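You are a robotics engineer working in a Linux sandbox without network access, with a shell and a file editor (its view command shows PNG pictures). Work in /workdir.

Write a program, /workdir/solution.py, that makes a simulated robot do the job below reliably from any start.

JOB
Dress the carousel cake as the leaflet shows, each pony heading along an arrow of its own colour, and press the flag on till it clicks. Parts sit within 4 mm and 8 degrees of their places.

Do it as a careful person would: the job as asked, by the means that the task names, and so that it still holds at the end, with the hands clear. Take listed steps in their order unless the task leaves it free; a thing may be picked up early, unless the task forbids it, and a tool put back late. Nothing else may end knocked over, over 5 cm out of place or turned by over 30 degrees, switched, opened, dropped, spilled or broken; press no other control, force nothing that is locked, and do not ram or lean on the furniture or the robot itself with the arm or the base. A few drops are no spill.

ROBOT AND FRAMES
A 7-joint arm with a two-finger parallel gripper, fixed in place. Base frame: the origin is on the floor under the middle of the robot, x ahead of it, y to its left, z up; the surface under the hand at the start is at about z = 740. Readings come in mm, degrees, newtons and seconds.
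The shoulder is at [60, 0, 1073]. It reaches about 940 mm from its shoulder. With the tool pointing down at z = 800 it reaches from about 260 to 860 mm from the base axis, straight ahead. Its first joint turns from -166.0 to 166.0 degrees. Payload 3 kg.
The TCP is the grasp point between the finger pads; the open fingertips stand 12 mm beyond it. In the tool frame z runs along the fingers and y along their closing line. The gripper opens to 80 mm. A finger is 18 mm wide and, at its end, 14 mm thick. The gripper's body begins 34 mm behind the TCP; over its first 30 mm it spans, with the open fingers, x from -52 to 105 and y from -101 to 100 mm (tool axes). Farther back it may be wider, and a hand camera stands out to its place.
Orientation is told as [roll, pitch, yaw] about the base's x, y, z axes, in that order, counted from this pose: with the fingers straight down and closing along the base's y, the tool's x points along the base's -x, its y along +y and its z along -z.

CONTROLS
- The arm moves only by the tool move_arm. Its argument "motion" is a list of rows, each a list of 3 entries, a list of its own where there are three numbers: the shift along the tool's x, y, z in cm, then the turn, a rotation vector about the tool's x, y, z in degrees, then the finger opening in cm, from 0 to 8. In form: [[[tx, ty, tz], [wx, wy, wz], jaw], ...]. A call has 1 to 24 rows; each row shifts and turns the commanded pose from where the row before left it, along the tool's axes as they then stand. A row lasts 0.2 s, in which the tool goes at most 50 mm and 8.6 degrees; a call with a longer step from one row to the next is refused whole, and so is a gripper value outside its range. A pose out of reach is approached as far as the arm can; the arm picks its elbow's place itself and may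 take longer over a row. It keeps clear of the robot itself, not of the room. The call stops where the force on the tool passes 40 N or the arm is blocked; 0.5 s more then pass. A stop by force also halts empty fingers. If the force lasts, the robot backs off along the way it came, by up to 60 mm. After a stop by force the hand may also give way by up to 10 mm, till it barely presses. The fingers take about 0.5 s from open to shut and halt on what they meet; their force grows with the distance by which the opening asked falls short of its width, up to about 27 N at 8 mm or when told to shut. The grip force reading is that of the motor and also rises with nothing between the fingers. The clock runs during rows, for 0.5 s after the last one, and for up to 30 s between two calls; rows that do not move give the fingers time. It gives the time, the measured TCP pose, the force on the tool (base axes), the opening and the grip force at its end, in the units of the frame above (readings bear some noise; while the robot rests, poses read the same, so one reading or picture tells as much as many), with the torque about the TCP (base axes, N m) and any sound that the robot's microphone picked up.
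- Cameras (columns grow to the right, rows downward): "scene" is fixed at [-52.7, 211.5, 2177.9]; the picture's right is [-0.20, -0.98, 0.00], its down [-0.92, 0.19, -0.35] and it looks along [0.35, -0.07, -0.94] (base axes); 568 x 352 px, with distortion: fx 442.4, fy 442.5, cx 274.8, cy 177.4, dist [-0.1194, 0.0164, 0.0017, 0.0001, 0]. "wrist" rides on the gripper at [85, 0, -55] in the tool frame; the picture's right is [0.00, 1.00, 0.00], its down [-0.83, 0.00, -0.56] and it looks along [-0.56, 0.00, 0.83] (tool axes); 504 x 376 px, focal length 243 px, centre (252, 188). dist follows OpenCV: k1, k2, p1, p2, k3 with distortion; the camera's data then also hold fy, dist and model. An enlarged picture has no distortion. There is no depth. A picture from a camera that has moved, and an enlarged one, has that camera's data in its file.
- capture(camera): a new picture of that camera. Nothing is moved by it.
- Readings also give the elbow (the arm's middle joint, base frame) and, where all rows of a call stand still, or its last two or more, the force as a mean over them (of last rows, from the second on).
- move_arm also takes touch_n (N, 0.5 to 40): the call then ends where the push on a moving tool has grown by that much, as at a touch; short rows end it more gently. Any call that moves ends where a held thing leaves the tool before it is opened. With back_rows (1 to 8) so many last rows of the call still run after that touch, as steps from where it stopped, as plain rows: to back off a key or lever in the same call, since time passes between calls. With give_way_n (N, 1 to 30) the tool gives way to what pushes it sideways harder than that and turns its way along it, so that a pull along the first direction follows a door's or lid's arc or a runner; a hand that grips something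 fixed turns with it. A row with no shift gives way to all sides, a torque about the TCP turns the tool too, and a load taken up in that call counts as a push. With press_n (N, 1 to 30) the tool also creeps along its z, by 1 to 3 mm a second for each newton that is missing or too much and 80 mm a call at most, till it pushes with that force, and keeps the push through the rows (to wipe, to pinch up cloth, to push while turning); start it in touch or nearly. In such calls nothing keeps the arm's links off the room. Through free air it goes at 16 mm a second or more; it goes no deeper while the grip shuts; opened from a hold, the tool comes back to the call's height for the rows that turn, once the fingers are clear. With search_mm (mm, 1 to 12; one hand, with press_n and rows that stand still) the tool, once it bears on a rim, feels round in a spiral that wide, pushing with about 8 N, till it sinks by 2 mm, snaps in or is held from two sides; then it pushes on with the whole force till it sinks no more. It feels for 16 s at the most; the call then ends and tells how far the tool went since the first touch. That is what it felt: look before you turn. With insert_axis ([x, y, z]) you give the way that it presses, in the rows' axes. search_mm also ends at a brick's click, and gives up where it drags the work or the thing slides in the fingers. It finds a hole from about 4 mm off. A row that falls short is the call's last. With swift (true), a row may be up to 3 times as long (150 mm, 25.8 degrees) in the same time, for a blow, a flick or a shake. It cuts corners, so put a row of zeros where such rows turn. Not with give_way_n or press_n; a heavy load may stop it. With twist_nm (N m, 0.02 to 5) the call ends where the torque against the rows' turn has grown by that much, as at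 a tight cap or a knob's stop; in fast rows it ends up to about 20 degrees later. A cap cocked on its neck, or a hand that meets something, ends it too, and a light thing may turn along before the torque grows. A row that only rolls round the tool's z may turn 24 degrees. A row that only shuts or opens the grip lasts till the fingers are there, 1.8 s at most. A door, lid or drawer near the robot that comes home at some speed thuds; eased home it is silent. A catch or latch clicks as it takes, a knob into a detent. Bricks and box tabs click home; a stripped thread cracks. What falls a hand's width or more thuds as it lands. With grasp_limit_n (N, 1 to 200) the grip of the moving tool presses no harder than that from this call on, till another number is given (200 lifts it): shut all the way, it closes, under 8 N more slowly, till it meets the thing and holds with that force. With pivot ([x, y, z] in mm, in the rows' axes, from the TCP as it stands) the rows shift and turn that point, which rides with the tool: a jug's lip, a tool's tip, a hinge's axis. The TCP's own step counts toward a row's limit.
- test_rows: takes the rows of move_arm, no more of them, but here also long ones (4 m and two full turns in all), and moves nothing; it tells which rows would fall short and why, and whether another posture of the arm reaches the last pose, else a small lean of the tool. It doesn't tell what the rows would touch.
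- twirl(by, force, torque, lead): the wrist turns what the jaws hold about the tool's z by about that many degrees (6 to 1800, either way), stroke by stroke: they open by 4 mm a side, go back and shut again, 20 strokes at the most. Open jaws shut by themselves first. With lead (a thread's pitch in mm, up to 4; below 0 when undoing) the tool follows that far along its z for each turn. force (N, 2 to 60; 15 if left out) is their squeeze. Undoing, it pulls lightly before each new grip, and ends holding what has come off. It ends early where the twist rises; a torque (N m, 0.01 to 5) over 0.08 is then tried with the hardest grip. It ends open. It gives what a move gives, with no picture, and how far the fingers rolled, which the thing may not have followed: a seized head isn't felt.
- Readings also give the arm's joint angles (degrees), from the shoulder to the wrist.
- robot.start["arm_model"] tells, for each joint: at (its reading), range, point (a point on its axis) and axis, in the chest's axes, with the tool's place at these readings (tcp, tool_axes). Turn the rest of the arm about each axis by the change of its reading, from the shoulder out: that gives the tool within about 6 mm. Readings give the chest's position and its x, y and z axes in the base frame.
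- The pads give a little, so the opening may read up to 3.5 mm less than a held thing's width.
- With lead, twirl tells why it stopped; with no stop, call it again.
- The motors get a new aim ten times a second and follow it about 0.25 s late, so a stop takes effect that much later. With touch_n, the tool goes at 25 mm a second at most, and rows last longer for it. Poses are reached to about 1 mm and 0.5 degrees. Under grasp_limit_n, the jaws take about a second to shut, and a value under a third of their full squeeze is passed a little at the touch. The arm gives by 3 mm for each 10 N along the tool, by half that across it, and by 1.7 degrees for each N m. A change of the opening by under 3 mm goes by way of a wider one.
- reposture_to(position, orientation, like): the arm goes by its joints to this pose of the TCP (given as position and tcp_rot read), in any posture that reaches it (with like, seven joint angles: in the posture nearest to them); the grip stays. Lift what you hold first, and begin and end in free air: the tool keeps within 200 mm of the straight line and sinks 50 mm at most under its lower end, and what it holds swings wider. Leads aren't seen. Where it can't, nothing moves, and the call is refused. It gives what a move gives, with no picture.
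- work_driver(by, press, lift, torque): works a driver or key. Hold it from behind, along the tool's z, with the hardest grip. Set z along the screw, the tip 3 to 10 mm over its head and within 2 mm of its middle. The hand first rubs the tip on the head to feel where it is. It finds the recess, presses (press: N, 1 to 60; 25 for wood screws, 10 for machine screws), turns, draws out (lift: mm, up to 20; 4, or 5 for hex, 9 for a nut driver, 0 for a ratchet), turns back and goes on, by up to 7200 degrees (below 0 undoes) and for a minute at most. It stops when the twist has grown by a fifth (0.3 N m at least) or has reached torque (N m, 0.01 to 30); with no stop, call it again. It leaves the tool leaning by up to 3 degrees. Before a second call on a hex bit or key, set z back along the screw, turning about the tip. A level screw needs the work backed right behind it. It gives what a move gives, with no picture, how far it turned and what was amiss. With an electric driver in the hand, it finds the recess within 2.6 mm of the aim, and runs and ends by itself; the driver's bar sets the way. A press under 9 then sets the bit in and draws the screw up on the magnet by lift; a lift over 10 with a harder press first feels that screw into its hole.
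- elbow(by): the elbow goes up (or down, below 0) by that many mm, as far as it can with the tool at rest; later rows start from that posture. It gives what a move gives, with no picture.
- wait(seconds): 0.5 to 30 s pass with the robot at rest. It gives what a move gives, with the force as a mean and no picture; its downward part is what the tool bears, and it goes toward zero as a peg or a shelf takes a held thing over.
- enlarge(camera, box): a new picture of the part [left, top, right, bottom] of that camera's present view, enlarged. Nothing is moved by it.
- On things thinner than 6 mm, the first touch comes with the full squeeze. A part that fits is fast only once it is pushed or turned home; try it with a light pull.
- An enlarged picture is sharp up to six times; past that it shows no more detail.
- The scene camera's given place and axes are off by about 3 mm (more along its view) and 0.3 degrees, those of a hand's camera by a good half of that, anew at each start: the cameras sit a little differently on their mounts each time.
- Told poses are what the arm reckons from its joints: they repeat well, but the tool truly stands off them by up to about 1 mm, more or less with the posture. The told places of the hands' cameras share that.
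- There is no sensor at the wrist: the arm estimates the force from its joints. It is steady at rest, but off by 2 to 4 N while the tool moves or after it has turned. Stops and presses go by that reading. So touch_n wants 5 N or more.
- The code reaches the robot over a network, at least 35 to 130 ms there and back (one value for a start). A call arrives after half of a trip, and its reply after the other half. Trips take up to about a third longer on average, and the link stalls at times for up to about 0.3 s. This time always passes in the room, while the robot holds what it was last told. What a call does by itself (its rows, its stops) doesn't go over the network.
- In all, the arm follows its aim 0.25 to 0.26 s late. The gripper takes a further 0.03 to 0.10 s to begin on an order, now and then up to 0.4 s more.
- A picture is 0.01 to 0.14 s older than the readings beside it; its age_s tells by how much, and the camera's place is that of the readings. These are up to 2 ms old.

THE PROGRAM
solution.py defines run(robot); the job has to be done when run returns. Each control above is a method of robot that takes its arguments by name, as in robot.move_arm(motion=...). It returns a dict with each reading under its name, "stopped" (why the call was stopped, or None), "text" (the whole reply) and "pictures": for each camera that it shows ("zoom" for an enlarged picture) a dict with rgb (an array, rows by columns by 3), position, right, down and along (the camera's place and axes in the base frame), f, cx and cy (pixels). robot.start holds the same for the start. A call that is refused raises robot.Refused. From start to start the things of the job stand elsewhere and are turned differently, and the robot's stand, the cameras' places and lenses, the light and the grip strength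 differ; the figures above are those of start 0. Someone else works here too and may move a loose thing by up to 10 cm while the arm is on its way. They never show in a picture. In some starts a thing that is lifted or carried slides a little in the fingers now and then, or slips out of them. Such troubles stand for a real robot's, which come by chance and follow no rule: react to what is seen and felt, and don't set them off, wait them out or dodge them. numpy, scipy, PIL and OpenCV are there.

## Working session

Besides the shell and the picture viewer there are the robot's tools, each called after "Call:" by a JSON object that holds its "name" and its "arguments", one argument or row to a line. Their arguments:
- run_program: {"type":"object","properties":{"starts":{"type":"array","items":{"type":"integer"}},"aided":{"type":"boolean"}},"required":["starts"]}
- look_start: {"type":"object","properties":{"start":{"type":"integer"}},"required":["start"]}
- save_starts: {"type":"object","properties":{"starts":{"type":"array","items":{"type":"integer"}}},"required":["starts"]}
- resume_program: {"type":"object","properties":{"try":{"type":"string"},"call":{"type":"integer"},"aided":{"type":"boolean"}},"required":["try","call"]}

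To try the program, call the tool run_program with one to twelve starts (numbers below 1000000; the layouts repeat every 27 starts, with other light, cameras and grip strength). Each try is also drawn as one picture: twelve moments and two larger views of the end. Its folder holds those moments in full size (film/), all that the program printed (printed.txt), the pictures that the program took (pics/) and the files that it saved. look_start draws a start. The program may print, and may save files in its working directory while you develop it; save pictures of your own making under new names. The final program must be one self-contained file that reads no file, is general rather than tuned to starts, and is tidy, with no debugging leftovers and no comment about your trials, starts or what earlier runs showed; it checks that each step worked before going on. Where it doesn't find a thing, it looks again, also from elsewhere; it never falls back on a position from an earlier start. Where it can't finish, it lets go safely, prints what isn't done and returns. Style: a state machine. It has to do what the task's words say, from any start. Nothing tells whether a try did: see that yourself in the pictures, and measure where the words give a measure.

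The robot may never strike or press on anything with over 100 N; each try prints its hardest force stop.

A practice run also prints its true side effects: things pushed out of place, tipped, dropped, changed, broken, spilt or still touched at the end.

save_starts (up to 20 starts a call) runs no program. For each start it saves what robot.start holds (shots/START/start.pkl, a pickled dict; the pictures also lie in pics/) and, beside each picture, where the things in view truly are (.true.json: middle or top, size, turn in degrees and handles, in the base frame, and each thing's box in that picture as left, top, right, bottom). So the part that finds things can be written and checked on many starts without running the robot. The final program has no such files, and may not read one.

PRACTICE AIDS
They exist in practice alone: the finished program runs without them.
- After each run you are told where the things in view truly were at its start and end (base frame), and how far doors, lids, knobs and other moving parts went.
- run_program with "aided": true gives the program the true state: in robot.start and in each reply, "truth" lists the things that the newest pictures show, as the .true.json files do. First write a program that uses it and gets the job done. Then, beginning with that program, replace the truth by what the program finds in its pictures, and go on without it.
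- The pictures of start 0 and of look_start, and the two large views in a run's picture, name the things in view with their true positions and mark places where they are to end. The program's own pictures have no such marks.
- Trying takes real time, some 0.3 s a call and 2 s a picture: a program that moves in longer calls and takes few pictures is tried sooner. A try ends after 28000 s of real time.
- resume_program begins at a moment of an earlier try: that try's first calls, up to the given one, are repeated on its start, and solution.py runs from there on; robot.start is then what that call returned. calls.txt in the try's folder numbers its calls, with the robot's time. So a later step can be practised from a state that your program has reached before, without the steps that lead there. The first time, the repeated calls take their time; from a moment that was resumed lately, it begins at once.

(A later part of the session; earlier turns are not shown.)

```bash
cd /workdir && cat src/a_geometry.py src/b_planning.py
```

```text
"""Dress the carousel cake: pole, ponies, candy sticks, canopy, bead and flag, in the leaflet's order.

Lengths are in mm and angles in degrees, in the robot's base frame unless a name says otherwise.
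"""
import copy
import enum
import functools
import itertools

import cv2
import numpy as np
from scipy import ndimage
from scipy.optimize import least_squares
from scipy.spatial.transform import Rotation

# ----------------------------------------------------------------------------------------------
# Sizes of the kit
# ----------------------------------------------------------------------------------------------
TABLE_Z = 740.0
BOARD_THICKNESS = 12.0
BOARD_HALF = (143.0, 440.0)
CAKE_HEIGHT = 78.0
RING_RADIUS = 70.0
HOLE_DEPTH = 26.0
TAB_DEPTH = 14.0
POLE_LENGTH = 222.0
POLE_SHOULDER = 162.0
STICK_LENGTH = 135.0
CANOPY_HEIGHT = 72.0
BEAD_HEIGHT = 20.0
FLAG_HEIGHT = 68.0
PONY_OUTLINE = np.array([
    (-13, 0), (13, 0), (13, 14), (17.8, 14), (17.8, 17.7), (13.8, 19), (12.9, 29.7), (16, 35), (17, 42.9), (22, 39.9),
    (24.7, 42.3), (24.95, 45.4), (18, 54.5), (17.5, 58.5), (16.2, 59.2), (13.9, 56.6), (8.9, 55.4), (5, 49.7),
    (2.3, 41.65), (-6.2, 41.6), (-13, 43.4), (-17, 42), (-21.3, 44.05), (-24.9, 39.6), (-25, 29.5), (-22.3, 29.3),
    (-20.7, 37.2), (-17.6, 34), (-16, 28), (-16.5, 20), (-17.8, 17.7), (-17.8, 14), (-13, 14)])

UP = np.array([0.0, 0.0, 1.0])
LEVEL = np.array([1.0, 1.0, 0.0])
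TOOL_DOWN = np.diag([-1.0, 1.0, -1.0])


# ----------------------------------------------------------------------------------------------
# Geometry
# ----------------------------------------------------------------------------------------------
def heading(angle):
    """The level unit vector at this angle from the base's x."""
    angle = np.radians(angle)
    return np.stack([np.cos(angle), np.sin(angle), np.zeros_like(angle)], -1)


def bearing(vector):
    return np.degrees(np.arctan2(vector[..., 1], vector[..., 0]))


def wrap(angle, period=360.0):
    return (angle + period / 2) % period - period / 2


def unit(vector):
    return vector / np.maximum(np.linalg.norm(vector, axis=-1, keepdims=True), 1e-9)


def rotation(vector):
    return Rotation.from_rotvec(vector, degrees=True).as_matrix()


def rotation_vector(matrix):
    return Rotation.from_matrix(matrix).as_rotvec(degrees=True)


def pose(position=(0, 0, 0), axes=None):
    result = np.eye(4)
    result[:3, 3] = position
    if axes is not None:
        result[:3, :3] = axes
    return result


def upright(position, yaw=0.0):
    return pose(position, rotation(UP * yaw))


def tool_pose(position, yaw, pitch=0.0, roll=0.0):
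    """A pose of the tool; with a positive pitch the hand leans along the yaw and its camera rises."""
    return pose(position, Rotation.from_euler('xyz', [roll, pitch, yaw], degrees=True).as_matrix() @ TOOL_DOWN)


def shifted(frame, shift):
    result = np.array(frame)
    result[..., :3, 3] += shift
    return result


def inverse(frame):
    return np.linalg.inv(frame)


def transform(frame, points):
    return points @ np.swapaxes(frame[..., :3, :3], -1, -2) + frame[..., None, :3, 3]


def place_of(frame):
    return frame[..., :3, 3]


def yaw_of(frame):
    return bearing(frame[..., :3, 0])


def tilt_of(frame):
    return np.degrees(np.arccos(np.clip(frame[..., 2, 2], -1, 1)))


def distance(first, second):
    return np.linalg.norm(place_of(first) - place_of(second), axis=-1)


def angle_between(first, second):
    return np.linalg.norm(rotation_vector(first[:3, :3].T @ second[:3, :3]))


def circle(radius, height, count):
    return heading(np.arange(count) * 360.0 / count) * radius + UP * height


def along_outline(corners, spacing, closed=True):
    """Points spaced along a polygon, with the direction of the side that each lies on."""
    points, directions = [], []
    for start, end in zip(corners, np.roll(corners, -1, 0) if closed else corners[1:]):
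        count = max(1, int(round(np.linalg.norm(end - start) / spacing)))
        points.append(start + np.outer((np.arange(count) + 0.5) / count, end - start))
        directions.append(np.tile(unit(end - start), (count, 1)))
    return np.vstack(points), np.vstack(directions)


def batches(rows, size):
    return np.array_split(rows, 1 + len(rows) // size)


def in_xz(points, y=0.0):
    return np.column_stack([points[:, 0], np.full(len(points), y), points[:, 1]])


# ----------------------------------------------------------------------------------------------
# Solid shapes, as rows of balls (x, y, z, radius) in each thing's own frame
# ----------------------------------------------------------------------------------------------
def balls(points, radius):
    return np.column_stack([points, np.full(len(points), float(radius))])


def rod(bottom, top, radius):
    heights = np.linspace(bottom + radius, top - radius, int((top - bottom) / radius) + 1)
    return balls(np.outer(heights, UP), radius)


def hoops(*rings):
    return np.vstack([balls(circle(radius, height, int(radius * 6.3 / size) + 1), size)
                      for radius, height, size in rings])


def slab(xs, ys, z, size):
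    return balls(np.array([(x, y, z) for x in np.arange(xs[0], xs[1] + 1, size)
                           for y in np.arange(ys[0], ys[1] + 1, size)]), size)


def placed(frame, shape):
    return np.column_stack([transform(frame, shape[:, :3]), shape[:, 3]])


SHAPES = {
    'cake': hoops((94, 76, 6), (88, 62, 10), (88, 45, 10), (88, 30, 10), (92, 14, 10), (110, 5, 6),
                  (76, 66, 12), (58, 66, 12), (40, 66, 12), (20, 66, 12)),
    'pole': np.vstack([rod(0, POLE_SHOULDER + 4, 8), rod(POLE_SHOULDER, POLE_LENGTH, 4)]),
    'tip': rod(-11, 0, 4),
    'stand': slab((-14, 14), (-14, 14), 13, 9.3),
    'stick': rod(0, STICK_LENGTH, 5),
    'pony': np.vstack([balls(in_xz(along_outline(PONY_OUTLINE, 5)[0], y), 0.5) for y in (-3.5, 3.5)]),
    'canopy': np.vstack([hoops((87, 6, 6), (87, 16, 6), (72, 20, 8), (58, 26, 8), (44, 32, 8), (28, 39, 8)),
                         rod(40, CANOPY_HEIGHT + 2, 13)]),
    'bead': balls(np.array([[0, 0, BEAD_HEIGHT / 2]]), 12.5),
    'flag': np.vstack([rod(-2, 29, 8), rod(24, FLAG_HEIGHT, 3),
                       balls(in_xz(np.array([(7, 55), (7, 42), (17, 52), (17, 45), (27, 48.5), (35, 48.5)])), 3)]),
}


def furniture(board):
    """The board's two pegs and the leaflet on its easel behind it, as balls."""
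    rise, across = np.meshgrid(np.arange(0, 301, 15.0), np.arange(-520, -99, 15.0))
    sheet = np.column_stack([163 + 0.52 * rise.ravel(), across.ravel(), 0.86 * rise.ravel() - BOARD_THICKNESS - 4])
    pegs = [rod(0, 13, 4) + (x, -181, 0, 0) for x in (-6, -86)]
    return placed(board, np.vstack([balls(sheet, 11), *pegs]))


# ----------------------------------------------------------------------------------------------
# The arm's kinematics and its room to move
# ----------------------------------------------------------------------------------------------
LINKS = ((0, 0, 0), (0, 0, -90), (0, 316, 90), (82.5, 0, 90), (-82.5, 384, -90), (0, 0, 90), (88, 0, 90))
JOINT_SIGN = np.array([1, 1, 1, -1, 1, -1, 1.0])
JOINT_ZERO = np.array([0, 0, 0, 0, 0, 180, 45.0])
FLANGE_TO_TOOL = upright((0, 0, 207), 135.0)
LINK_BALLS = {
    2: [(0, 0, -60, 62), (82, 40, 0, 64)],
    3: [(0, 0, 0, 64), (0, 0, 55, 64), (-82, 100, 0, 62)],
    4: [(0, 0, -250, 60), (0, 15, -200, 58), (0, 55, -165, 45), (0, 78, -125, 38), (0, 88, -90, 38),
        (0, 92, -55, 40), (0, 82, 0, 58), (0, 35, 0, 54)],
    5: [(0, 0, 10, 56), (45, 10, 10, 54), (88, -10, 0, 50), (88, 40, 0, 50)],
}
# Parts of the hand in the tool's frame: middle, half sizes, and widening in x per mm towards the wrist.
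HAND_BOXES = np.array([
    (0, 0, -70, 25.5, 102, 36, 0.17), (-40, 0, -62, 12, 15, 19, 0), (91, 0, -63, 18, 15, 17, 0),
    (52, 0, -80, 26, 6, 14, 0), (0, 0, -135, 45, 45, 30, 0), (0, -65, -128, 40, 26, 22, 0),
    (0, 72, -114, 8, 32, 10, 0)])
CORNERS = np.array(list(itertools.product((-1.0, 1.0), repeat=3)))
SWIVELS = (0.0, -0.2, 0.2, -0.4, 0.4, -0.6, 0.6)


def hand_boxes(opening):
    fingers = [(0, side * (opening / 2 + offset), z, width, thickness, length, 0) for side in (-1, 1)
               for offset, z, width, thickness, length in ((7, 3, 9, 7, 9), (11, -10, 10, 8, 5), (16, -24, 11, 9, 10))]
    return np.vstack([HAND_BOXES, fingers])


def finger_tips(opening):
    return balls(np.array([(0, side * (opening / 2 + 7), 15) for side in (-1, 1)]), 4)


def hand_corners(opening):
    boxes = hand_boxes(opening)
    offsets = CORNERS[None] * boxes[:, None, 3:6]
    offsets[..., 0] -= CORNERS[None, :, 0] * offsets[..., 2] * boxes[:, None, 6]
    return (boxes[:, None, :3] + offsets).reshape(-1, 3)


def hand_gap(tool, opening, obstacles):
    """The least distance from the hand to these balls."""
    local = (obstacles[:, :3] - tool[:3, 3]) @ tool[:3, :3]
    near = np.linalg.norm(local + UP * 70, axis=1) < 175
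    if not near.any():
        return 50.0
    boxes = hand_boxes(opening)
    offset = local[near, None, :] - boxes[None, :, :3]
    outside = np.abs(offset) - boxes[None, :, 3:6]
    outside[..., 0] += np.clip(offset[..., 2], -boxes[:, 5], boxes[:, 5]) * boxes[:, 6]
    gaps = np.linalg.norm(np.maximum(outside, 0), axis=2) + np.minimum(outside.max(2), 0)
    return min(50.0, (gaps.min(1) - obstacles[near, 3]).min())


def ball_gap(movers, obstacles):
    """The least distance between each set of balls in movers (sets, balls, 4) and the obstacles."""
    if not len(obstacles):
        return np.full(len(movers), 200.0)
    flat = movers.reshape(-1, 4)
    square = ((flat[:, :3] ** 2).sum(1)[:, None] + (obstacles[:, :3] ** 2).sum(1)
              - 2 * flat[:, :3] @ obstacles[:, :3].T)
    gaps = (np.sqrt(np.maximum(square, 0)) - obstacles[:, 3]).min(1) - flat[:, 3]
    return gaps.reshape(len(movers), -1).min(1)


class Kinematics:
    """Forward and inverse kinematics for many postures at once."""

    def __init__(self, start):
        model = start['arm_model']
        self.shoulder = np.array(start['chest position']) + model['point'][0]
        self.low, self.high = np.array(model['range'], float).T
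        self.fixed = [pose((a, 0, 0), rotation([twist, 0, 0])) @ pose((0, 0, d)) for a, d, twist in LINKS]

    def frames(self, joints):
        angles = np.radians(np.atleast_2d(joints) * JOINT_SIGN + JOINT_ZERO)
        turn = np.tile(np.eye(4), angles.shape + (1, 1))
        turn[..., 0, 0] = turn[..., 1, 1] = np.cos(angles)
        turn[..., 1, 0] = np.sin(angles)
        turn[..., 0, 1] = -turn[..., 1, 0]
        frame, result = pose(self.shoulder), []
        for index, fixed in enumerate(self.fixed):
            frame = frame @ fixed @ turn[:, index]
            result.append(frame)
        return np.stack(result + [frame @ FLANGE_TO_TOOL], 1)

    def tool(self, joints):
        return self.frames(joints)[:, 7]

    def link_balls(self, joints):
        frames = self.frames(joints)
        shapes = {link: np.array(rows, float) for link, rows in LINK_BALLS.items()}
        centres = np.concatenate([transform(frames[:, link], rows[:, :3]) for link, rows in shapes.items()], 1)
        radii = np.concatenate([rows[:, 3] for rows in shapes.values()])
        return np.dstack([centres, np.tile(radii, (len(centres), 1))])

    def margin(self, joints):
        """How far the postures are from a joint's end, or from a stretched, folded or sidelong elbow."""
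        limits = np.minimum(joints - self.low, self.high - joints).min(-1)
        return np.minimum.reduce([limits, joints[..., 3] - 32, 173 - joints[..., 3], 80 - np.abs(joints[..., 2])])

    def solve(self, tools, joints, swivel=None, rounds=12):
        """Postures near the given ones that reach the tool poses; swivel leans the plane of the elbow."""
        joints = np.array(joints, float)
        for count in range(rounds + 1):
            frames = self.frames(joints)
            axes = frames[:, :7, :3, 2] * JOINT_SIGN[:, None]
            miss = np.hstack([(place_of(tools) - place_of(frames[:, 7])) / 300,
                              np.radians(rotation_vector(tools[:, :3, :3] @ frames[:, 7, :3, :3].swapaxes(1, 2)))])
            slope = np.dstack([np.cross(axes, place_of(frames[:, 7:] - frames[:, :7])) / 300, axes])
            if count == rounds:
                return joints, np.abs(miss).max(1) < 0.002
            if swivel is not None:
                lean = np.cross(axes, axes[:, 3:4])[..., 2] * (np.arange(7) < 3)
                miss = np.column_stack([miss, swivel - axes[:, 3, 2]])
                slope = np.dstack([slope, lean])
            normal = slope.swapaxes(1, 2) @ slope + 2e-4 * np.eye(miss.shape[1])
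            step = np.degrees(slope @ np.linalg.solve(normal, miss[..., None]))[..., 0]
            joints += step * np.minimum(1, 20 / (np.abs(step).max(1, keepdims=True) + 1e-9))

    def postures(self, tools, swivels=SWIVELS):
        """All postures that reach the tool poses: (index of the pose, joints, swivel)."""
        wrist = place_of(tools) - 207 * tools[:, :3, 2] - self.shoulder
        seeds = np.tile([0, 10, 0, 110, 0, 60, 0.0], (len(tools), 1))
        seeds[:, 0] = bearing(wrist)
        seeds[:, 6] = seeds[:, 0] - bearing(tools[:, :3, 1]) + 90
        level, _ = self.solve(tools, seeds, 0.0, 14)
        index = np.repeat(np.arange(len(tools)), len(swivels))
        swivel = np.tile(swivels, len(tools))
        joints, reached = self.solve(tools[index], level[index], swivel, 14)
        middle = (self.low + self.high) / 2
        joints = middle + wrap(joints - middle)
        good = reached & (self.margin(joints) > 4)
        return index[good], joints[good], swivel[good]


class Approach:
    """A straight way from a hover pose to a working pose, with the postures along it."""

    def __init__(self, index, tools, joints, cost):
        self.index, self.tools, self.joints, self.cost = index, tools, joints, cost

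    @property
    def goal(self):
        return self.tools[0]

    @property
    def ceiling(self):
        return self.tools[-1, 2, 3]

    @property
    def lift(self):
        return self.ceiling - self.goal[2, 3]

    @property
    def hover(self):
        return self.joints[-1]


def crowding(gap, least, wanted):
    """A cost that rises as a gap shrinks from what is wanted, and is endless below the least."""
    return np.where(gap < least, np.inf, 10 * np.clip((wanted - gap) / (wanted - least), 0, 1) ** 2)


class Planner:
    """Chooses postures and ways that keep the hand, the arm and the load off everything known."""

    def __init__(self, start):
        self.kinematics = Kinematics(start)
        self.board = None
        self.surveyed = False
        self.things = {}

    def put(self, name, kind, frame):
        self.things[name] = placed(frame, SHAPES[kind])

    def imagining(self, things):
        """A planner for the same room with other things in it."""
        other = copy.copy(self)
        other.things = things
        return other

    def obstacles(self, ignore=()):
        shapes = [shape for name, shape in self.things.items() if name not in ignore]
        return np.vstack(shapes + [np.zeros((0, 4))])

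    def room_gap(self, points, radii=0.0):
        """The least distance from each set of points to table, board and wall, or to where unseen things may be."""
        if self.board is None:
            return (points[..., 2] - radii - TABLE_Z - 280).min(-1)
        local = transform(inverse(self.board), points)
        over_board = (np.abs(local[..., :2]) < np.add(BOARD_HALF, 4)).all(-1)
        floor = local[..., 2] + (np.where(over_board, 0, BOARD_THICKNESS) if self.surveyed else -POLE_LENGTH)
        return (np.minimum(floor, 345 - local[..., 0]) - radii).min(-1)

    def hand_gaps(self, tools, opening, obstacles):
        gaps = np.array([hand_gap(tool, opening, obstacles) for tool in tools])
        corners = transform(tools, hand_corners(opening))
        fingers = len(HAND_BOXES) * len(CORNERS)
        return np.minimum(gaps, np.minimum(self.room_gap(corners[:, :fingers]),
                                           self.room_gap(corners[:, fingers:]) + 10))

    def arm_gaps(self, joints, obstacles):
        links = self.kinematics.link_balls(joints)
        tall = obstacles[obstacles[:, 2] + obstacles[:, 3] > (links[..., 2] - links[..., 3]).min() - 60]
        return np.minimum(ball_gap(links, tall), self.room_gap(links[..., :3], links[..., 3]))

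    def approaches(self, goals, lift, opening, ignore=(), least=2.5):
        """For each goal that can be come to from straight above, the way with the best posture."""
        goals, obstacles = np.array(goals), self.obstacles(ignore)
        rises = np.unique(np.minimum(np.r_[0, 10, 22, 36:lift + 25:25], lift))
        costs = np.full(len(goals), np.inf)
        for index, goal in enumerate(goals):
            if self.hand_gaps(goal[None], opening, obstacles)[0] >= least:
                column = np.array([shifted(goal, UP * rise) for rise in rises])
                costs[index] = crowding(self.hand_gaps(column, opening, obstacles).min(), least, 16)
        free = np.flatnonzero(np.isfinite(costs))
        if not len(free):
            return []
        which, joints, swivel = self.kinematics.postures(goals[free])
        if not len(which):
            return []
        which, track, good = free[which], [joints], np.ones(len(which), bool)
        for rise in rises[1:]:
            joints, reached = self.kinematics.solve(shifted(goals[which], UP * rise), joints, rounds=3)
            track.append(joints)
            good &= reached
        track = np.stack(track, 1)
        cost = (costs[which] + 4 * np.abs(swivel) + 0.5 * crowding(self.kinematics.margin(track).min(1), 4, 25)
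                + 0.3 * crowding(np.abs(track[..., 4]).max(1) * -1.0, -150, -50))
        best = {}
        for row in np.argsort(cost):
            index = which[row]
            if good[row] and cost[row] < (best[index].cost if index in best else np.inf):
                total = cost[row] + crowding(self.arm_gaps(track[row], obstacles).min(), 8, 45)
                if total < (best[index].cost if index in best else np.inf):
                    column = np.array([shifted(goals[index], UP * rise) for rise in rises])
                    best[index] = Approach(index, column, track[row], total)
        return sorted(best.values(), key=lambda approach: approach.cost)

    def gaps_on_way(self, start, end, opening, load):
        count = int(np.abs(end - start).max() / 2.5) + 3
        joints = start + np.outer(np.linspace(0, 1, count), end - start)
        tools, obstacles = self.kinematics.tool(joints), self.obstacles()
        gaps = np.minimum(self.hand_gaps(tools, opening, obstacles), self.arm_gaps(joints, obstacles))
        if load is not None:
            carried = np.dstack([transform(tools, load[:, :3]), np.tile(load[:, 3], (count, 1))])
            high = obstacles[obstacles[:, 2] + obstacles[:, 3] > carried[..., 2].min() - 60]
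            gaps = np.minimum(gaps, np.minimum(ball_gap(carried, high), self.room_gap(carried[..., :3], load[:, 3])))
        return gaps, place_of(tools)

    def raised(self, joints, height):
        """A posture like this one with the tool at least this high, drawn in or out if the arm needs it."""
        tool = self.kinematics.tool(joints)[0]
        inward = -heading(bearing(place_of(tool) - self.kinematics.shoulder))
        for pull in (0, 60, -60, 130, -130, 200):
            goal = shifted(tool, UP * max(0, height - tool[2, 3]) + inward * pull)
            result, reached = self.kinematics.solve(goal[None], joints[None])
            if reached[0] and self.kinematics.margin(result[0]) > 3:
                return result[0]
        return joints

    def spare_room(self, postures, opening, load):
        """By how much a way through postures is roomier than wished, or None if it is too narrow."""
        legs = [self.gaps_on_way(start, end, opening, load) for start, end in zip(postures, postures[1:])]
        gaps, points = (np.concatenate(part) for part in zip(*legs))
        if gaps.min() < min(8, gaps[0] - 1, gaps[-1] - 1):
            return None
        slack = [gaps[i] - 3 + 0.15 * np.linalg.norm(points - points[i], axis=1) for i in (0, -1)]
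        return (gaps - np.minimum(30, np.minimum(*slack))).min()

    def roomiest(self, ways, opening, load):
        """The first of these ways that is roomy enough, else the roomiest, or None if all are too narrow."""
        best, best_room = None, -np.inf
        for way in ways:
            room = self.spare_room(way, opening, load)
            if room is not None and room > best_room:
                best, best_room = way, room
            if best_room >= 0:
                break
        return best

    def ways_over(self, start, end):
        yield [start, end]
        for height in (1120, 1200, 1280):
            first, middle, last = (self.raised(joints, height) for joints in (start, (start + end) / 2, end))
            yield from ([start, *via, end] for via in ([last], [first], [middle], [first, last]))

    def climb(self, joints, opening, load):
        """Postures that lead up out of a narrow place, where the arm cannot simply rise."""
        way, scatter = [joints], np.random.default_rng(0).normal(0, (6, 12, 6, 12, 8, 12, 6), (3000, 7))
        for _ in range(4):
            here = self.kinematics.tool(way[-1])[0]
            if here[2, 3] > 1080:
                break
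            near = way[-1] + scatter
            near = near[self.kinematics.margin(near) > 4]
            tools = self.kinematics.tool(near)
            shift = place_of(tools - here)
            worth = (np.minimum(shift[:, 2], 90) - 0.6 * np.linalg.norm(shift[:, :2], axis=1)
                     - 60 * np.linalg.norm(tools[:, :3, :3] - here[:3, :3], axis=(1, 2)))
            step = self.roomiest(([way[-1], near[row]] for row in np.argsort(-worth)[:12] if shift[row, 2] > 25),
                                 opening, load)
            way += step[1:] if step else []
        return way

    def route(self, start, end, opening, load):
        """The postures along a clear way from one posture to another, or None."""
        way = self.roomiest(self.ways_over(start, end), opening, load)
        if way is None or self.spare_room(way, opening, load) < -12:
            up, down = (self.climb(joints, opening, load) for joints in (start, end))
            over = self.roomiest(self.ways_over(up[-1], down[-1]), opening, load)
            if over:
                way = self.roomiest(filter(None, (way, up[:-1] + over + down[-2::-1])), opening, load)
        return way
```

```bash
cd /workdir && cat src/c_arm.py src/e1_transfers.py src/e2_kit.py
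```

```text
# ----------------------------------------------------------------------------------------------
# Moving the arm
# ----------------------------------------------------------------------------------------------
class Trouble(Exception):
    """A step did not work out."""


class Dropped(Trouble):
    """The held part has left the fingers."""


class NoWay(Trouble):
    """The arm has no clear way to a posture."""


class Arm:
    """Moves the tool and keeps track of the pose that it was last told to hold."""

    def __init__(self, robot, planner):
        self.robot, self.planner = robot, planner
        self.reading = robot.start
        self.aim = self.tool
        self.jaw = min(self.opening, 80.0)
        self.load = None
        self.held_width = None
        self.column = None
        self.sounds = ''

    @property
    def tool(self):
        roll, pitch, yaw = self.reading['tcp_rot']
        return tool_pose(self.reading['position'], yaw, pitch, roll)

    @property
    def joints(self):
        return np.array(self.reading['joint angles'], float)

    @property
    def opening(self):
        return self.reading['opening']

    @property
    def holding(self):
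        return self.held_width is not None

    def _take(self, reading):
        """Keeps a reply and tells whether the call ran to its end."""
        self.reading = reading
        self.sounds += str(reading.get('heard') or '')
        if self.holding and self.opening < 0.4 * self.held_width:
            self.aim, self.load, self.held_width = self.tool, None, None
            raise Dropped('the part slipped out of the fingers')
        return not reading['stopped']

    def move(self, goal, step=40.0, rest=0, **options):
        """Goes straight to a pose; False if the call was stopped on the way."""
        start = self.aim
        shift = place_of(goal) - place_of(start)
        turn = rotation_vector(start[:3, :3].T @ goal[:3, :3])
        count = int(max(1, np.ceil(np.linalg.norm(shift) / step), np.ceil(np.linalg.norm(turn) / 7)))
        rows = [[(shift @ start[:3, :3] @ rotation(turn * index / count) / count / 10).tolist(),
                 (turn / count).tolist(), self.jaw / 10] for index in range(count)]
        rows += [[[0, 0, 0], [0, 0, 0], self.jaw / 10]] * rest
        self.aim = np.array(goal)
        for first in range(0, len(rows), 24):
            if not self._take(self.robot.move_arm(motion=rows[first:first + 24], **options)):
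                way = unit(shift)
                got = (place_of(self.tool) - place_of(start)) @ way
                self.aim = shifted(goal, way * got - shift)
                if np.linalg.norm(turn) > 2 or np.linalg.norm(place_of(self.aim) - place_of(self.tool)) > 4:
                    self.aim = self.tool
                return False
        return True

    def move_freely(self, goal, step=40.0):
        if not self.move(goal, step):
            raise Trouble(f'the arm was stopped: {self.reading["stopped"]}')

    def corrected(self, goal, point=(0, 0, 0)):
        """The pose to ask for so that a point riding with the tool gets to where it is in the goal pose."""
        point = np.array([point], float)
        miss = (transform(self.aim, point) - transform(self.tool, point))[0]
        return shifted(goal, np.clip(miss, -3, 3))

    def set_jaw(self, *openings):
        self.jaw = float(openings[-1])
        self._take(self.robot.move_arm(motion=[[[0, 0, 0], [0, 0, 0], float(width) / 10]
                                               for width in (*openings, self.jaw)]))

    def release(self, opening):
        """Lets go in two stages, so that the part is not jolted."""
        self.load = self.held_width = None
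        self.set_jaw(min(self.opening + 5, opening), opening)

    def repose(self, joints):
        """Goes by the joints to a posture, in legs short enough to stay on the checked way."""
        start = self.joints
        count = int(np.abs((joints - start) / [35, 35, 45, 35, 60, 45, 100]).max()) + 1
        for share in np.arange(1, count + 1) / count:
            posture = start + share * (joints - start)
            self.aim = self.planner.kinematics.tool(posture)[0]
            angles = Rotation.from_matrix(self.aim[:3, :3] @ TOOL_DOWN).as_euler('xyz', degrees=True)
            try:
                arrived = self._take(self.robot.reposture_to(
                    position=place_of(self.aim).tolist(), orientation=angles.tolist(), like=posture.tolist()))
            except self.robot.Refused:
                goal, self.aim = self.aim, self.tool
                arrived = self.move(goal, 25)
            if not arrived:
                self.aim = self.tool
                raise Trouble(f'the arm was stopped: {self.reading["stopped"]}')

    def rise(self, height):
        """Goes straight up until the TCP is this high, or as far as the arm reaches."""
        if height > self.aim[2, 3] + 1:
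            self.move(shifted(self.aim, UP * (height - self.aim[2, 3])), 25)

    def leave_column(self):
        if self.column:
            self.rise(self.column.ceiling)
        self.column = None

    def travel(self, approach):
        """Goes to the top of an approach, from where it can move straight down and up."""
        self.leave_column()
        way = self.planner.route(self.joints, approach.hover, max(self.opening, self.jaw), self.load)
        if way is None:
            raise NoWay('no clear way for the arm')
        for posture in way:
            if np.abs(posture - self.joints).max() > 0.3:
                self.repose(posture)
        self.column = approach


# ----------------------------------------------------------------------------------------------
# How each part is taken and set down
# ----------------------------------------------------------------------------------------------
def grip(x, z, yaw, pitch, penalty=0.0):
    """A pose of the tool in a part's frame, with the cost of using it."""
    return tool_pose((x, 0, z), yaw, pitch), penalty


class Handling:
    """How a kind of part is handled.

    width is its size between the pads and opening that of the fingers round it; lifts are the rises at the pick and at
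    the seat, depth is how far it sinks into its seat, and slide is how far it may slip and still be held safely.
    Spare grips are for places where the usual ones do not fit.
    """

    def __init__(self, grips, spins, width, opening, lifts, depth, slide, spare_grips=()):
        self.grips, self.spare_grips, self.spins = grips, spare_grips, spins
        self.width, self.opening = width, opening
        self.lifts, self.depth, self.slide = lifts, depth, slide


ALL_ROUND = range(0, 360, 30)
HANDLING = {
    'pole': Handling([grip(0, 198, 0, 0)], ALL_ROUND, 8, 30, (110, 75), HOLE_DEPTH, 14),
    'stick': Handling([grip(0, 115, 0, 0), grip(0, 123, 0, 0, 2), grip(0, 123, 0, -15, 8)], ALL_ROUND, 10, 30,
                      (160, 150), HOLE_DEPTH, 12),
    'pony': Handling([grip(-17, 43, 180, 27), grip(16, 47, 0, 27), grip(-19, 42, 180, 21, 3), grip(18, 47, 0, 22, 3)],
                     [0], 8, 22, (160, 190), TAB_DEPTH, 8,
                     [grip(x, z, yaw, pitch, 3) for x, z in ((-14, 40), (14, 46)) for yaw in (0, 180)
                      for pitch in (-16, 0, 16)]),
    'canopy': Handling([grip(0, 73.5, yaw, 0) for yaw in (0, 30)], range(0, 360, 60), 26, 52, (215, 110), 60, 5,
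                       [grip(0, 73.5, yaw, pitch, 6) for yaw in (0, 30) for pitch in (-18, 18)]),
    'bead': Handling([grip(0, 16, 0, pitch, abs(pitch) / 6) for pitch in (0, 15, -15, 30, -30, 45)], range(0, 360, 15),
                     25, 42, (120, 80), 32, 5,
                     [grip(0, 18, 7.5, pitch, 4 + abs(pitch) / 6) for pitch in (0, 8, -8, 22, -22, 38, -40, 52)]),
    'flag': Handling([grip(0, z, yaw + skew, pitch, abs(pitch) / 6 + abs(skew) / 10 + (z - 40) / 6) for z in (40, 52)
                      for yaw in (0, 180) for skew in (0, 20, -20) for pitch in (0, 15, -15, 30, -30)],
                     [0], 4, 24, (120, 70), 12, 9,
                     [grip(0, 73, yaw, 0, 10) for yaw in range(0, 360, 15)]
                     + [grip(0, 73.4, yaw, pitch, 13) for yaw in (90, 270) for pitch in (-15, 15)]),
}
ROUND_KINDS = ('pole', 'stick', 'bead')
SHORT_LIFT = 45.0


def centred_in_fingers(kind, held):
    """How a part, given in the tool's frame, lies once the pads have closed on it."""
    if kind == 'pony':
        turn = np.cross(held[:3, 1], (0, np.sign(held[1, 1]), 0))
    else:
        turn = np.cross(held[:3, 2], unit(held[:3, 2] * (1, 0, 1)))
    result = pose(axes=rotation(np.degrees(turn))) @ held
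    result[1, 3] = 0
    return result


class Part:
    """A part of the kit; its frame is None while it is not known where it is."""

    def __init__(self, name, label, frame=None):
        self.name, self.label, self.kind, self.frame = name, label, kind_of(label), frame
        self.seated, self.moves, self.mishaps = False, 0, 0

    def at(self, frame):
        return Part(self.name, self.label, frame)


class Transfer:
    """A way to take a part from where it is to a seat, with one grip."""

    def __init__(self, part, pick, place, cost, ignore):
        self.part, self.pick, self.place, self.cost, self.ignore = part, pick, place, cost, ignore
        self.seat = place.goal @ inverse(pick.goal) @ part.frame


def ways_to(planner, part, frames, grips, lift, ignore):
    """For each grip, the approaches to the part as it would stand in any of these frames."""
    goals = [frame @ tool for frame in frames for tool, _ in grips]
    found = planner.approaches(goals, lift, HANDLING[part.kind].opening, ignore)
    return [[way for way in found if way.index % len(grips) == index] for index in range(len(grips))]


def transfers(planner, part, seats, ignore=(), tight=False):
    """The best transfer of a part to each seat that it can get to, cheapest first; seats are (frame, penalty).

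    In a tight place the spare grips are tried too, and the part is lifted less before it is carried off.
    """
    handling = HANDLING[part.kind]
    grips = [*handling.grips, *handling.spare_grips] if tight else handling.grips
    ignore = [part.name, *ignore]
    picks = ways_to(planner, part, [frame for frame, _ in spun(part.frame, handling.spins)], grips,
                    SHORT_LIFT if tight and part.kind in LOOSE_KINDS else handling.lifts[0], ignore)
    usable = [index for index, ways in enumerate(picks) if ways]
    if not usable or not seats:
        return []
    grips, picks = [grips[index] for index in usable], [picks[index] for index in usable]
    places = ways_to(planner, part, [frame for frame, _ in seats], grips, handling.lifts[1], ignore)
    best = {}
    for (_, penalty), pick_ways, place_ways in zip(grips, picks, places):
        for pick, place in itertools.product(pick_ways, place_ways):
            seat = place.index // len(grips)
            cost = pick.cost + place.cost + penalty + seats[seat][1] + np.abs(pick.hover - place.hover).max() / 60
            if seat not in best or cost < best[seat].cost:
                best[seat] = Transfer(part, pick, place, cost, ignore)
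    return sorted(best.values(), key=lambda transfer: transfer.cost)


def best_transfer(planner, part, seats, ignore=(), tight=False):
    return next(iter(transfers(planner, part, seats, ignore, tight)), None)


def spun(frame, spins, penalty=0.0):
    return [(frame @ upright((0, 0, 0), spin), penalty) for spin in spins]


def pony_seat(cake, index):
    return cake @ upright(heading(60.0 * index) * RING_RADIUS + UP * (CAKE_HEIGHT - TAB_DEPTH), 60 * index + 90)


def stick_seat(cake, index):
    return cake @ pose(heading(60.0 * index + 30) * RING_RADIUS + UP * (CAKE_HEIGHT - HOLE_DEPTH))


def axis_seat(cake, kind):
    """Where the parts on the cake's axis belong."""
    pole = CAKE_HEIGHT - HOLE_DEPTH
    bead = pole + POLE_LENGTH - 32
    height = {'pole': pole, 'tip': pole + POLE_LENGTH, 'canopy': bead - CANOPY_HEIGHT, 'bead': bead, 'flag': bead + BEAD_HEIGHT}[kind]
    return cake @ upright(UP * height, -90)


def pony_transfer(planner, cake, ponies, free_arrows, free_slots):
    """The next move of a pony: onto an arrow of its colour, or else into a rack slot from which it can get there."""
    def onto(pony, arrows, ignore=()):
        return best_transfer(planner, pony, [(pony_seat(cake, index), 0.0) for index in arrows], ignore)

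    def cost_of(transfer):
        return 60.0 if transfer is None else transfer.cost

    names, share = [pony.name for pony in ponies], {}
    for colour in ARROW_TINTS:
        herd = [pony for pony in ponies if pony.label == f'{colour} pony']
        arrows = [index for index in free_arrows if ARROW_COLOURS[index] == colour]
        costs = {(pony, index): cost_of(onto(pony, [index], names)) for pony in herd for index in arrows}
        pairings = [list(zip(order, places)) for order in itertools.permutations(herd)
                    for places in itertools.permutations(arrows)]
        share.update(min(pairings, key=lambda pairs: sum(costs[pair] for pair in pairs)))
    direct = min((onto(pony, [index]) for pony, index in share.items()), key=cost_of, default=None)
    if direct is not None:
        return direct
    best = None
    for (pony, index), slot, spin in itertools.product(share.items(), free_slots, (0, 180)):
        seat = slot @ upright((0, 0, 0), spin)
        onward = onto(pony.at(seat), [index])
        relay = onward and best_transfer(planner, pony, [(seat, onward.cost)], tight=True)
        if relay and (best is None or relay.cost < best.cost):
            best = relay
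    return best


def finishing_transfer(planner, cake, part, tight=False):
    """The transfer of the pole, canopy, bead or flag to the cake's axis, turned as the leaflet shows if it can be."""
    seat = axis_seat(cake, part.kind)
    if part.kind == 'flag':
        seats = spun(seat, [0]) + spun(seat, [180], 8.0) + spun(seat, [60, 120, 240, 300], 15.0)
    else:
        seats = spun(seat, range(0, 360, 60 if part.kind == 'canopy' else 30))
    return best_transfer(planner, part, seats, ['pole'] if part.kind == 'canopy' else [], tight)


def cost_when_built(planner, cake, part):
    """What the last move of the bead or the flag will cost once the carousel stands beside it."""
    stays = ('furniture', 'cake', 'stand', 'flag')
    later = planner.imagining({name: shape for name, shape in planner.things.items() if name in stays})
    for kind in ('pole', 'canopy'):
        later.put(kind, kind, axis_seat(cake, kind))
    for index in range(6):
        later.put(f'pony {index}', 'pony', pony_seat(cake, index))
        later.put(f'stick {index}', 'stick', stick_seat(cake, index))
    transfer = finishing_transfer(later, cake, part)
    return np.inf if transfer is None else transfer.cost


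def parking_transfer(planner, cake, part, limit):
    """A move of the bead or the flag to open board that costs less than the limit, or None."""
    grid = itertools.product(range(-110, 91, 25), range(-410, -209, 25), [0.0])
    spots = transform(planner.board, np.array(list(grid)))
    room = ball_gap(balls(spots + UP * 10, 0)[:, None], planner.obstacles([part.name]))
    open_spots = ((room > 42) & (np.linalg.norm(spots - place_of(cake), axis=1) > 235)
                  & (np.linalg.norm(spots - place_of(part.frame), axis=1) > 50))
    comfort = np.minimum(room, 70) - 0.2 * np.abs(np.linalg.norm(spots[:, :2], axis=1) - 520)
    ranked = spots[open_spots][np.argsort(-comfort[open_spots])[:16:2]]
    for tight, chosen in itertools.product((False, True), batches(ranked, 5)):
        seats = [(upright(spot, yaw), 0.0) for spot in chosen for yaw in range(0, 360, 45)]
        for transfer in transfers(planner, part, seats, tight=tight)[:6]:
            if transfer.cost < limit and cost_when_built(planner, cake, part.at(transfer.seat)) < min(limit, 25):
                return transfer
    return None


# ----------------------------------------------------------------------------------------------
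# What is known of the kit, and what to move next
# ----------------------------------------------------------------------------------------------
STEPS = ('pole', 'pony', 'stick', 'canopy', 'bead', 'flag')
# Large things are looked for first, as they hide the others.
CONTENTS = ['canopy', 'pole', *['stick'] * 6, *sorted(f'{colour} pony' for colour in ARROW_COLOURS), 'bead', 'flag']
PONY_BULK = slab((-16, 16), (0, 0), 30, 8)


class Kit:
    """The cake and the parts, kept in step with the planner's obstacles."""

    def __init__(self, planner):
        self.planner, self.cake = planner, None
        self.parts = [Part(label if CONTENTS.count(label) == 1 else f'{label} {index}', label)
                      for index, label in enumerate(CONTENTS)]
        self.rack_slots, self.tidied = [], False

    def set_board(self, board):
        self.planner.board = board
        self.planner.things['furniture'] = furniture(board)

    def set_cake(self, cake):
        for part in self.parts:
            if part.seated:
                self.set_part(part, cake @ inverse(self.cake) @ part.frame)
        self.cake = cake
        self.planner.put('cake', 'cake', cake)

    def set_part(self, part, frame):
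        part.frame = frame
        if frame is None:
            self.planner.things.pop(part.name, None)
        else:
            self.planner.put(part.name, part.kind, frame)

    def found(self, part, frame):
        """Notes a part that a search has turned up, with the stand or rack slot that it is in."""
        self.set_part(part, frame)
        self.tidied = False
        if part.kind == 'pole' and 'stand' not in self.planner.things:
            self.planner.put('stand', 'stand', upright(place_of(frame), yaw_of(self.planner.board)))
        if part.kind == 'pony' and all(distance(frame, slot) > 20 for slot in self.rack_slots):
            self.rack_slots.append(frame)

    def of(self, *kinds):
        return [part for part in self.parts if part.kind in kinds]

    @property
    def lost(self):
        return [part for part in self.parts if part.frame is None]

    @property
    def step(self):
        """The kind of part whose turn it is, or None when all are seated."""
        return next((kind for kind in STEPS if not all(part.seated for part in self.of(kind))), None)

    def on_cake(self, frame):
        return np.linalg.norm(place_of(frame - self.cake)[:2]) < 95

    def blockers(self, but=None):
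        """Balls for all that can hide something in a picture."""
        shapes = [placed(part.frame, PONY_BULK if part.kind == 'pony' else SHAPES[part.kind])
                  for part in self.parts if part.name in self.planner.things and part is not but]
        return np.vstack(shapes + [self.planner.things['furniture']])

    def is_free(self, seat):
        return all(distance(part.frame, seat) > 12 for part in self.of('pony', 'stick') if part.frame is not None)

    def parking(self):
        """A transfer that gets the bead or the flag out of a place from which it could not be taken later."""
        waiting = [part for part in self.of('bead', 'flag') if part.frame is not None and not part.seated]
        costs = {part: cost_when_built(self.planner, self.cake, part) for part in waiting}
        stuck = [part for part in waiting if costs[part] == np.inf]
        limits = [(part, cost + 4) for part, cost in costs.items() if cost > 13]
        limits += [(part, np.inf) for part in waiting if part not in stuck
                   and any(distance(part.frame, other.frame) < 120 for other in stuck)]
        return next(filter(None, (parking_transfer(self.planner, self.cake, part, limit)
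                                  for part, limit in limits if part.moves < 3)), None)

    def next_transfer(self):
        """The next move of a part, or None if there is none that the arm can make."""
        if not self.tidied:
            transfer = self.parking()
            if transfer:
                return transfer
            self.tidied = True
        waiting = [part for part in self.of(self.step) if not part.seated]
        if self.step == 'pony':
            arrows = [index for index in range(6) if self.is_free(pony_seat(self.cake, index))]
            return pony_transfer(self.planner, self.cake, waiting, arrows, list(filter(self.is_free, self.rack_slots)))
        if self.step == 'stick':
            holes = filter(self.is_free, (stick_seat(self.cake, index) for index in range(6)))
            return next(filter(None, (best_transfer(self.planner, part, spun(hole, ALL_ROUND))
                                      for hole in holes for part in waiting)), None)
        return (finishing_transfer(self.planner, self.cake, waiting[0])
                or finishing_transfer(self.planner, self.cake, waiting[0], tight=True))
```

```bash
cd /workdir && cat dev_tail.py build.sh; ls runs | tail -40; tail -60 runs/025_start58/out.txt
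```

```text
import pickle, time, traceback, sys, builtins
OUT = open('out.txt', 'w'); SHORT = []
def note(*a): builtins.print(*a, file=OUT, flush=True)
def print(*a): note('>>>', *a); SHORT.append(' '.join(map(str, a))[:90])
class Logged:
    def __init__(self, robot):
        self._r, self.start, self.Refused = robot, robot.start, robot.Refused
        self.n, self.tag, self.log, self.extra = 0, 'start', [], {}
        self._keep('start', {}, robot.start)
    def _keep(self, name, kw, r):
        self.log.append(dict(n=self.n, tag=self.tag, call=name, kw=kw, extra=dict(self.extra), reply={k: v for k, v in r.items() if k not in ('pictures', 'text')}, notes=self.notes(r), cam=list(r.get('pictures') or {})))
    def notes(self, r):
        skip = ('t', 'position', 'tcp_rot', 'wrist_force', 'ft_torque', 'opening', 'finger_force', 'joint angles', 'elbow', 'chest position', 'chest axes', 'mean force')
        return [l[:110] for l in r['text'].split('\n') if l.split(':')[0] not in skip and not l.startswith('joints allow')]
    def __getattr__(self, name):
        def call(**kw):
            self.n += 1
            try: r = getattr(self._r, name)(**kw)
            except self.Refused as e: print('REFUSED', self.n, name, str(e)[:50]); note(kw); raise
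            self._keep(name, kw, r); self.last = r
            if name in ('capture', 'enlarge'): note(f'  [{self.n}] pic')
            elif 'position' in r and (r.get('stopped') or self.notes(r) or 'INSERT' in self.tag):
                note(f"  [{self.n}] {name[:4]} t{r['t']} {r['position']} {r['tcp_rot']} F{r['wrist_force']} op{r['opening']} {self.notes(r) or ''}")
            return r
        return call
def _spy(name):
    f = globals()[name]
    def g(*a, **k):
        s = f(*a, **k); d = inverse(a[2]) @ s.frame
        note(f'     {name} {a[1]} support {s.support:.2f} moved {np.round(place_of(s.frame - a[2]), 1)} tilt {tilt_of(d):.1f} yaw {yaw_of(d):.1f}'); return s
    globals()[name] = g
_spy('measure_held'); _spy('measure_standing')
def _state(name):
    f = getattr(Job, name)
    def g(self):
        r = self.arm.robot; t0 = time.time(); p = self.part
        r.tag = f"{p.name if p else ''}:{name.upper()}"
        r.extra = dict(part=p and p.name, kind=p and p.kind, frame=p and p.frame, held=self.held, seat=self.seat, cake=self.kit.cake, mounting=self.camera.mounting.copy())
        note(f'{r.tag} n{r.n} t{self.arm.reading["t"]}')
        if name == 'choose':
            STATES[r.n] = pickle.dumps(dict(cake=self.kit.cake, board=self.planner.board, things=self.planner.things, mounting=self.camera.mounting, slots=self.kit.rack_slots, tidied=self.kit.tidied, parts={q.name: (q.frame, q.seated) for q in self.kit.parts}))
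            pickle.dump(STATES, open('states.pkl', 'wb'))
        nxt = f(self); nxt = HOOK(self, name) or nxt
        if name == 'choose' and self.part:
            t = self.transfer; note(f'== {self.part.name} cost {t.cost:.1f}', np.round(place_of(self.part.frame)), '->', np.round(place_of(t.seat)), 'tilt', round(180 - tilt_of(t.pick.goal)), f'{time.time() - t0:.0f}s')
            if not self.kit.on_cake(t.seat): SHORT.append('park ' + self.part.name)
        if name == 'calibrate': note('   mounting', np.round(place_of(self.camera.mounting), 1), 'cake', np.round(place_of(self.kit.cake), 1), round(yaw_of(self.kit.cake), 1))
        if name == 'aim': note('   seat moved', np.round(place_of(self.seat - self.transfer.seat), 1), 'goal moved', np.round(place_of(self.goal - self.way.goal), 1), round(angle_between(self.goal, self.way.goal), 1))
        if name == 'survey':
            state = dict(cake=self.kit.cake, board=self.planner.board, parts={q.name: q.frame for q in self.kit.parts}, joints=self.arm.joints)
            if not os.path.exists('survey.pkl'): pickle.dump(state, open('survey.pkl', 'wb'))
            note('   lost', [q.name for q in self.kit.lost], f'{time.time() - t0:.0f}s')
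            if self.kit.lost: SHORT.append('lost ' + str([q.name for q in self.kit.lost]))
            if STOP_AFTER_SURVEY: return State.END
        return nxt
    setattr(Job, name, g)
import os
for _s in State:
    if _s is not State.END: _state(_s.name.lower())
STOP_AFTER_SURVEY = False
STATES = {}
def restore(job, run, n):
    run = '/workdir/runs/' + run; kit = job.kit
    if os.path.exists(run + '/states.pkl'):
        S = pickle.loads(pickle.load(open(run + '/states.pkl', 'rb'))[n])
        kit.cake, job.planner.board, job.planner.things, kit.rack_slots, kit.tidied = S['cake'], S['board'], S['things'], S['slots'], S['tidied']
        for q in kit.parts: q.frame, q.seated = S['parts'][q.name]
        job.camera.mounting[:] = S['mounting']
    else:
        S = pickle.load(open(run + '/survey.pkl', 'rb')); kit.set_board(S['board']); kit.set_cake(S['cake'])
        for q in kit.parts: kit.found(q, S['parts'][q.name])
        job.camera.mounting[:] = pickle.load(open(run + '/log.pkl', 'rb'))[-1]['extra']['mounting']
    job.planner.surveyed = job.cake_known = True
def resume_at(run, n):
    def start(self):
        restore(self, run, n); return State.CHOOSE
    Job.start = start
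def HOOK(job, name): pass
def run(robot):
    r = Logged(robot); t0 = time.time()
    try: Job(r).run()
    except Exception: print(traceback.format_exc()[-90:]); note(traceback.format_exc())
    pickle.dump(r.log, open('log.pkl', 'wb'))
    import resource; builtins.print(' | '.join(SHORT)[-500:], f'[{time.time() - t0:.0f}s {resource.getrusage(0).ru_maxrss >> 10}MB]')
cat src/[a-e]*.py > core.py
cat core.py dev_tail.py $1 > solution.py
013_start25
013_start3
013_start4
013_start6
014_start15
014_start18
015_start0
015_start5
016_start0
017_start0
018_start0
019_start0
020_start0
021_start30
021_start31
021_start33
021_start37
021_start45
021_start46
021_start47
021_start48
021_start52
021_start54
021_start55
021_start56
022_start54
023_start5
024_start5
025_start34
025_start35
025_start36
025_start38
025_start39
025_start40
025_start41
025_start57
025_start58
025_start72
025_start73
025_start79
bead:APPROACH n410 t595.5
  [414] pic
     measure_standing bead support 0.72 moved [ 0.6  0.3 -0.1] tilt 0.0 yaw 0.0
     measure_standing flag support 0.58 moved [-0.1 -0.4 -0. ] tilt 0.0 yaw 0.2
  [416] pic
     measure_standing bead support 0.94 moved [-0.1  0.   0. ] tilt 0.0 yaw 0.0
bead:GRASP n416 t601.6
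  [418] move t605.1 [581.1, -464.4, 763.5] [0.1, 30.1, 15.0] F[2.9, -0.7, 0.5] op41.9 ['stopped in row 3: the force on the tool changed by as much as was asked; the commanded pose now lies on the ro']
>>> GRASP, bead: the fingers met something
bead:RECOVER n418 t605.1
bead:CHOOSE n419 t606.7
:CHOOSE n419 t606.7
== bead cost 9.8 [ 580. -464.  740.] -> [ 418. -381.  994.] tilt 30 2s
bead:SIGHT_TIP n420 t609.0
  [424] pic
     measure_standing tip support 0.85 moved [-0.4 -0.1  0.2] tilt 0.0 yaw 0.0
bead:APPROACH n424 t613.0
  [428] pic
     measure_standing bead support 0.72 moved [ 0.5  0.1 -0.1] tilt 0.0 yaw 0.0
     measure_standing flag support 0.59 moved [-0.1 -0.6 -0. ] tilt 0.0 yaw 0.3
  [430] pic
     measure_standing bead support 0.96 moved [ 0.2  0.  -0. ] tilt 0.0 yaw 0.0
bead:GRASP n430 t619.0
  [432] move t622.7 [581.3, -465.0, 762.7] [0.1, 30.2, 15.0] F[-0.1, 0.7, 0.9] op42.1 ['stopped in row 3: the force on the tool changed by as much as was asked; the commanded pose now lies on the ro']
>>> GRASP, bead: the fingers met something
bead:RECOVER n432 t622.7
bead:CHOOSE n433 t624.3
:CHOOSE n433 t624.3
== bead cost 9.8 [ 580. -464.  740.] -> [ 418. -381.  994.] tilt 30 2s
bead:SIGHT_TIP n434 t626.7
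  [438] pic
     measure_standing tip support 0.85 moved [-0.7 -0.2  0.2] tilt 0.0 yaw 0.0
bead:APPROACH n438 t630.7
  [442] pic
     measure_standing bead support 0.70 moved [ 0.3  0.2 -0.1] tilt 0.0 yaw 0.0
     measure_standing flag support 0.60 moved [-0.3 -0.7 -0. ] tilt 0.0 yaw 0.5
  [444] pic
     measure_standing bead support 0.95 moved [-0.1  0.   0.1] tilt 0.0 yaw 0.0
bead:GRASP n444 t637.0
  [446] move t640.5 [581.7, -464.8, 762.8] [-0.2, 30.1, 14.8] F[1.2, 1.7, 0.4] op42.1 ['stopped in row 3: the force on the tool changed by as much as was asked; the commanded pose now lies on the ro']
>>> GRASP, bead: the fingers met something
bead:RECOVER n446 t640.5
bead:CHOOSE n447 t642.1
:CHOOSE n447 t642.1
== bead cost 9.7 [ 580. -464.  740.] -> [ 418. -381.  994.] tilt 30 3s
bead:SIGHT_TIP n448 t644.6
  [452] pic
     measure_standing tip support 0.83 moved [-0.7 -0.1  0.2] tilt 0.0 yaw 0.0
bead:APPROACH n452 t648.6
  [456] pic
     measure_standing bead support 0.70 moved [ 0.4  0.2 -0.1] tilt 0.0 yaw 0.0
     measure_standing flag support 0.59 moved [-0.3 -0.5 -0. ] tilt 0.0 yaw 0.4
  [458] pic
     measure_standing bead support 0.95 moved [-0.3 -0.1 -0.2] tilt 0.0 yaw 0.0
bead:GRASP n458 t654.5
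  [460] move t658.1 [580.6, -464.8, 763.4] [0.1, 29.8, 14.9] F[1.0, -0.5, 2.5] op42.1 ['stopped in row 3: the force on the tool changed by as much as was asked; the commanded pose now lies on the ro']
>>> GRASP, bead: the fingers met something
bead:RECOVER n460 t658.1
bead:WITHDRAW n461 t659.8
>>> Not done: bead, flag.
```

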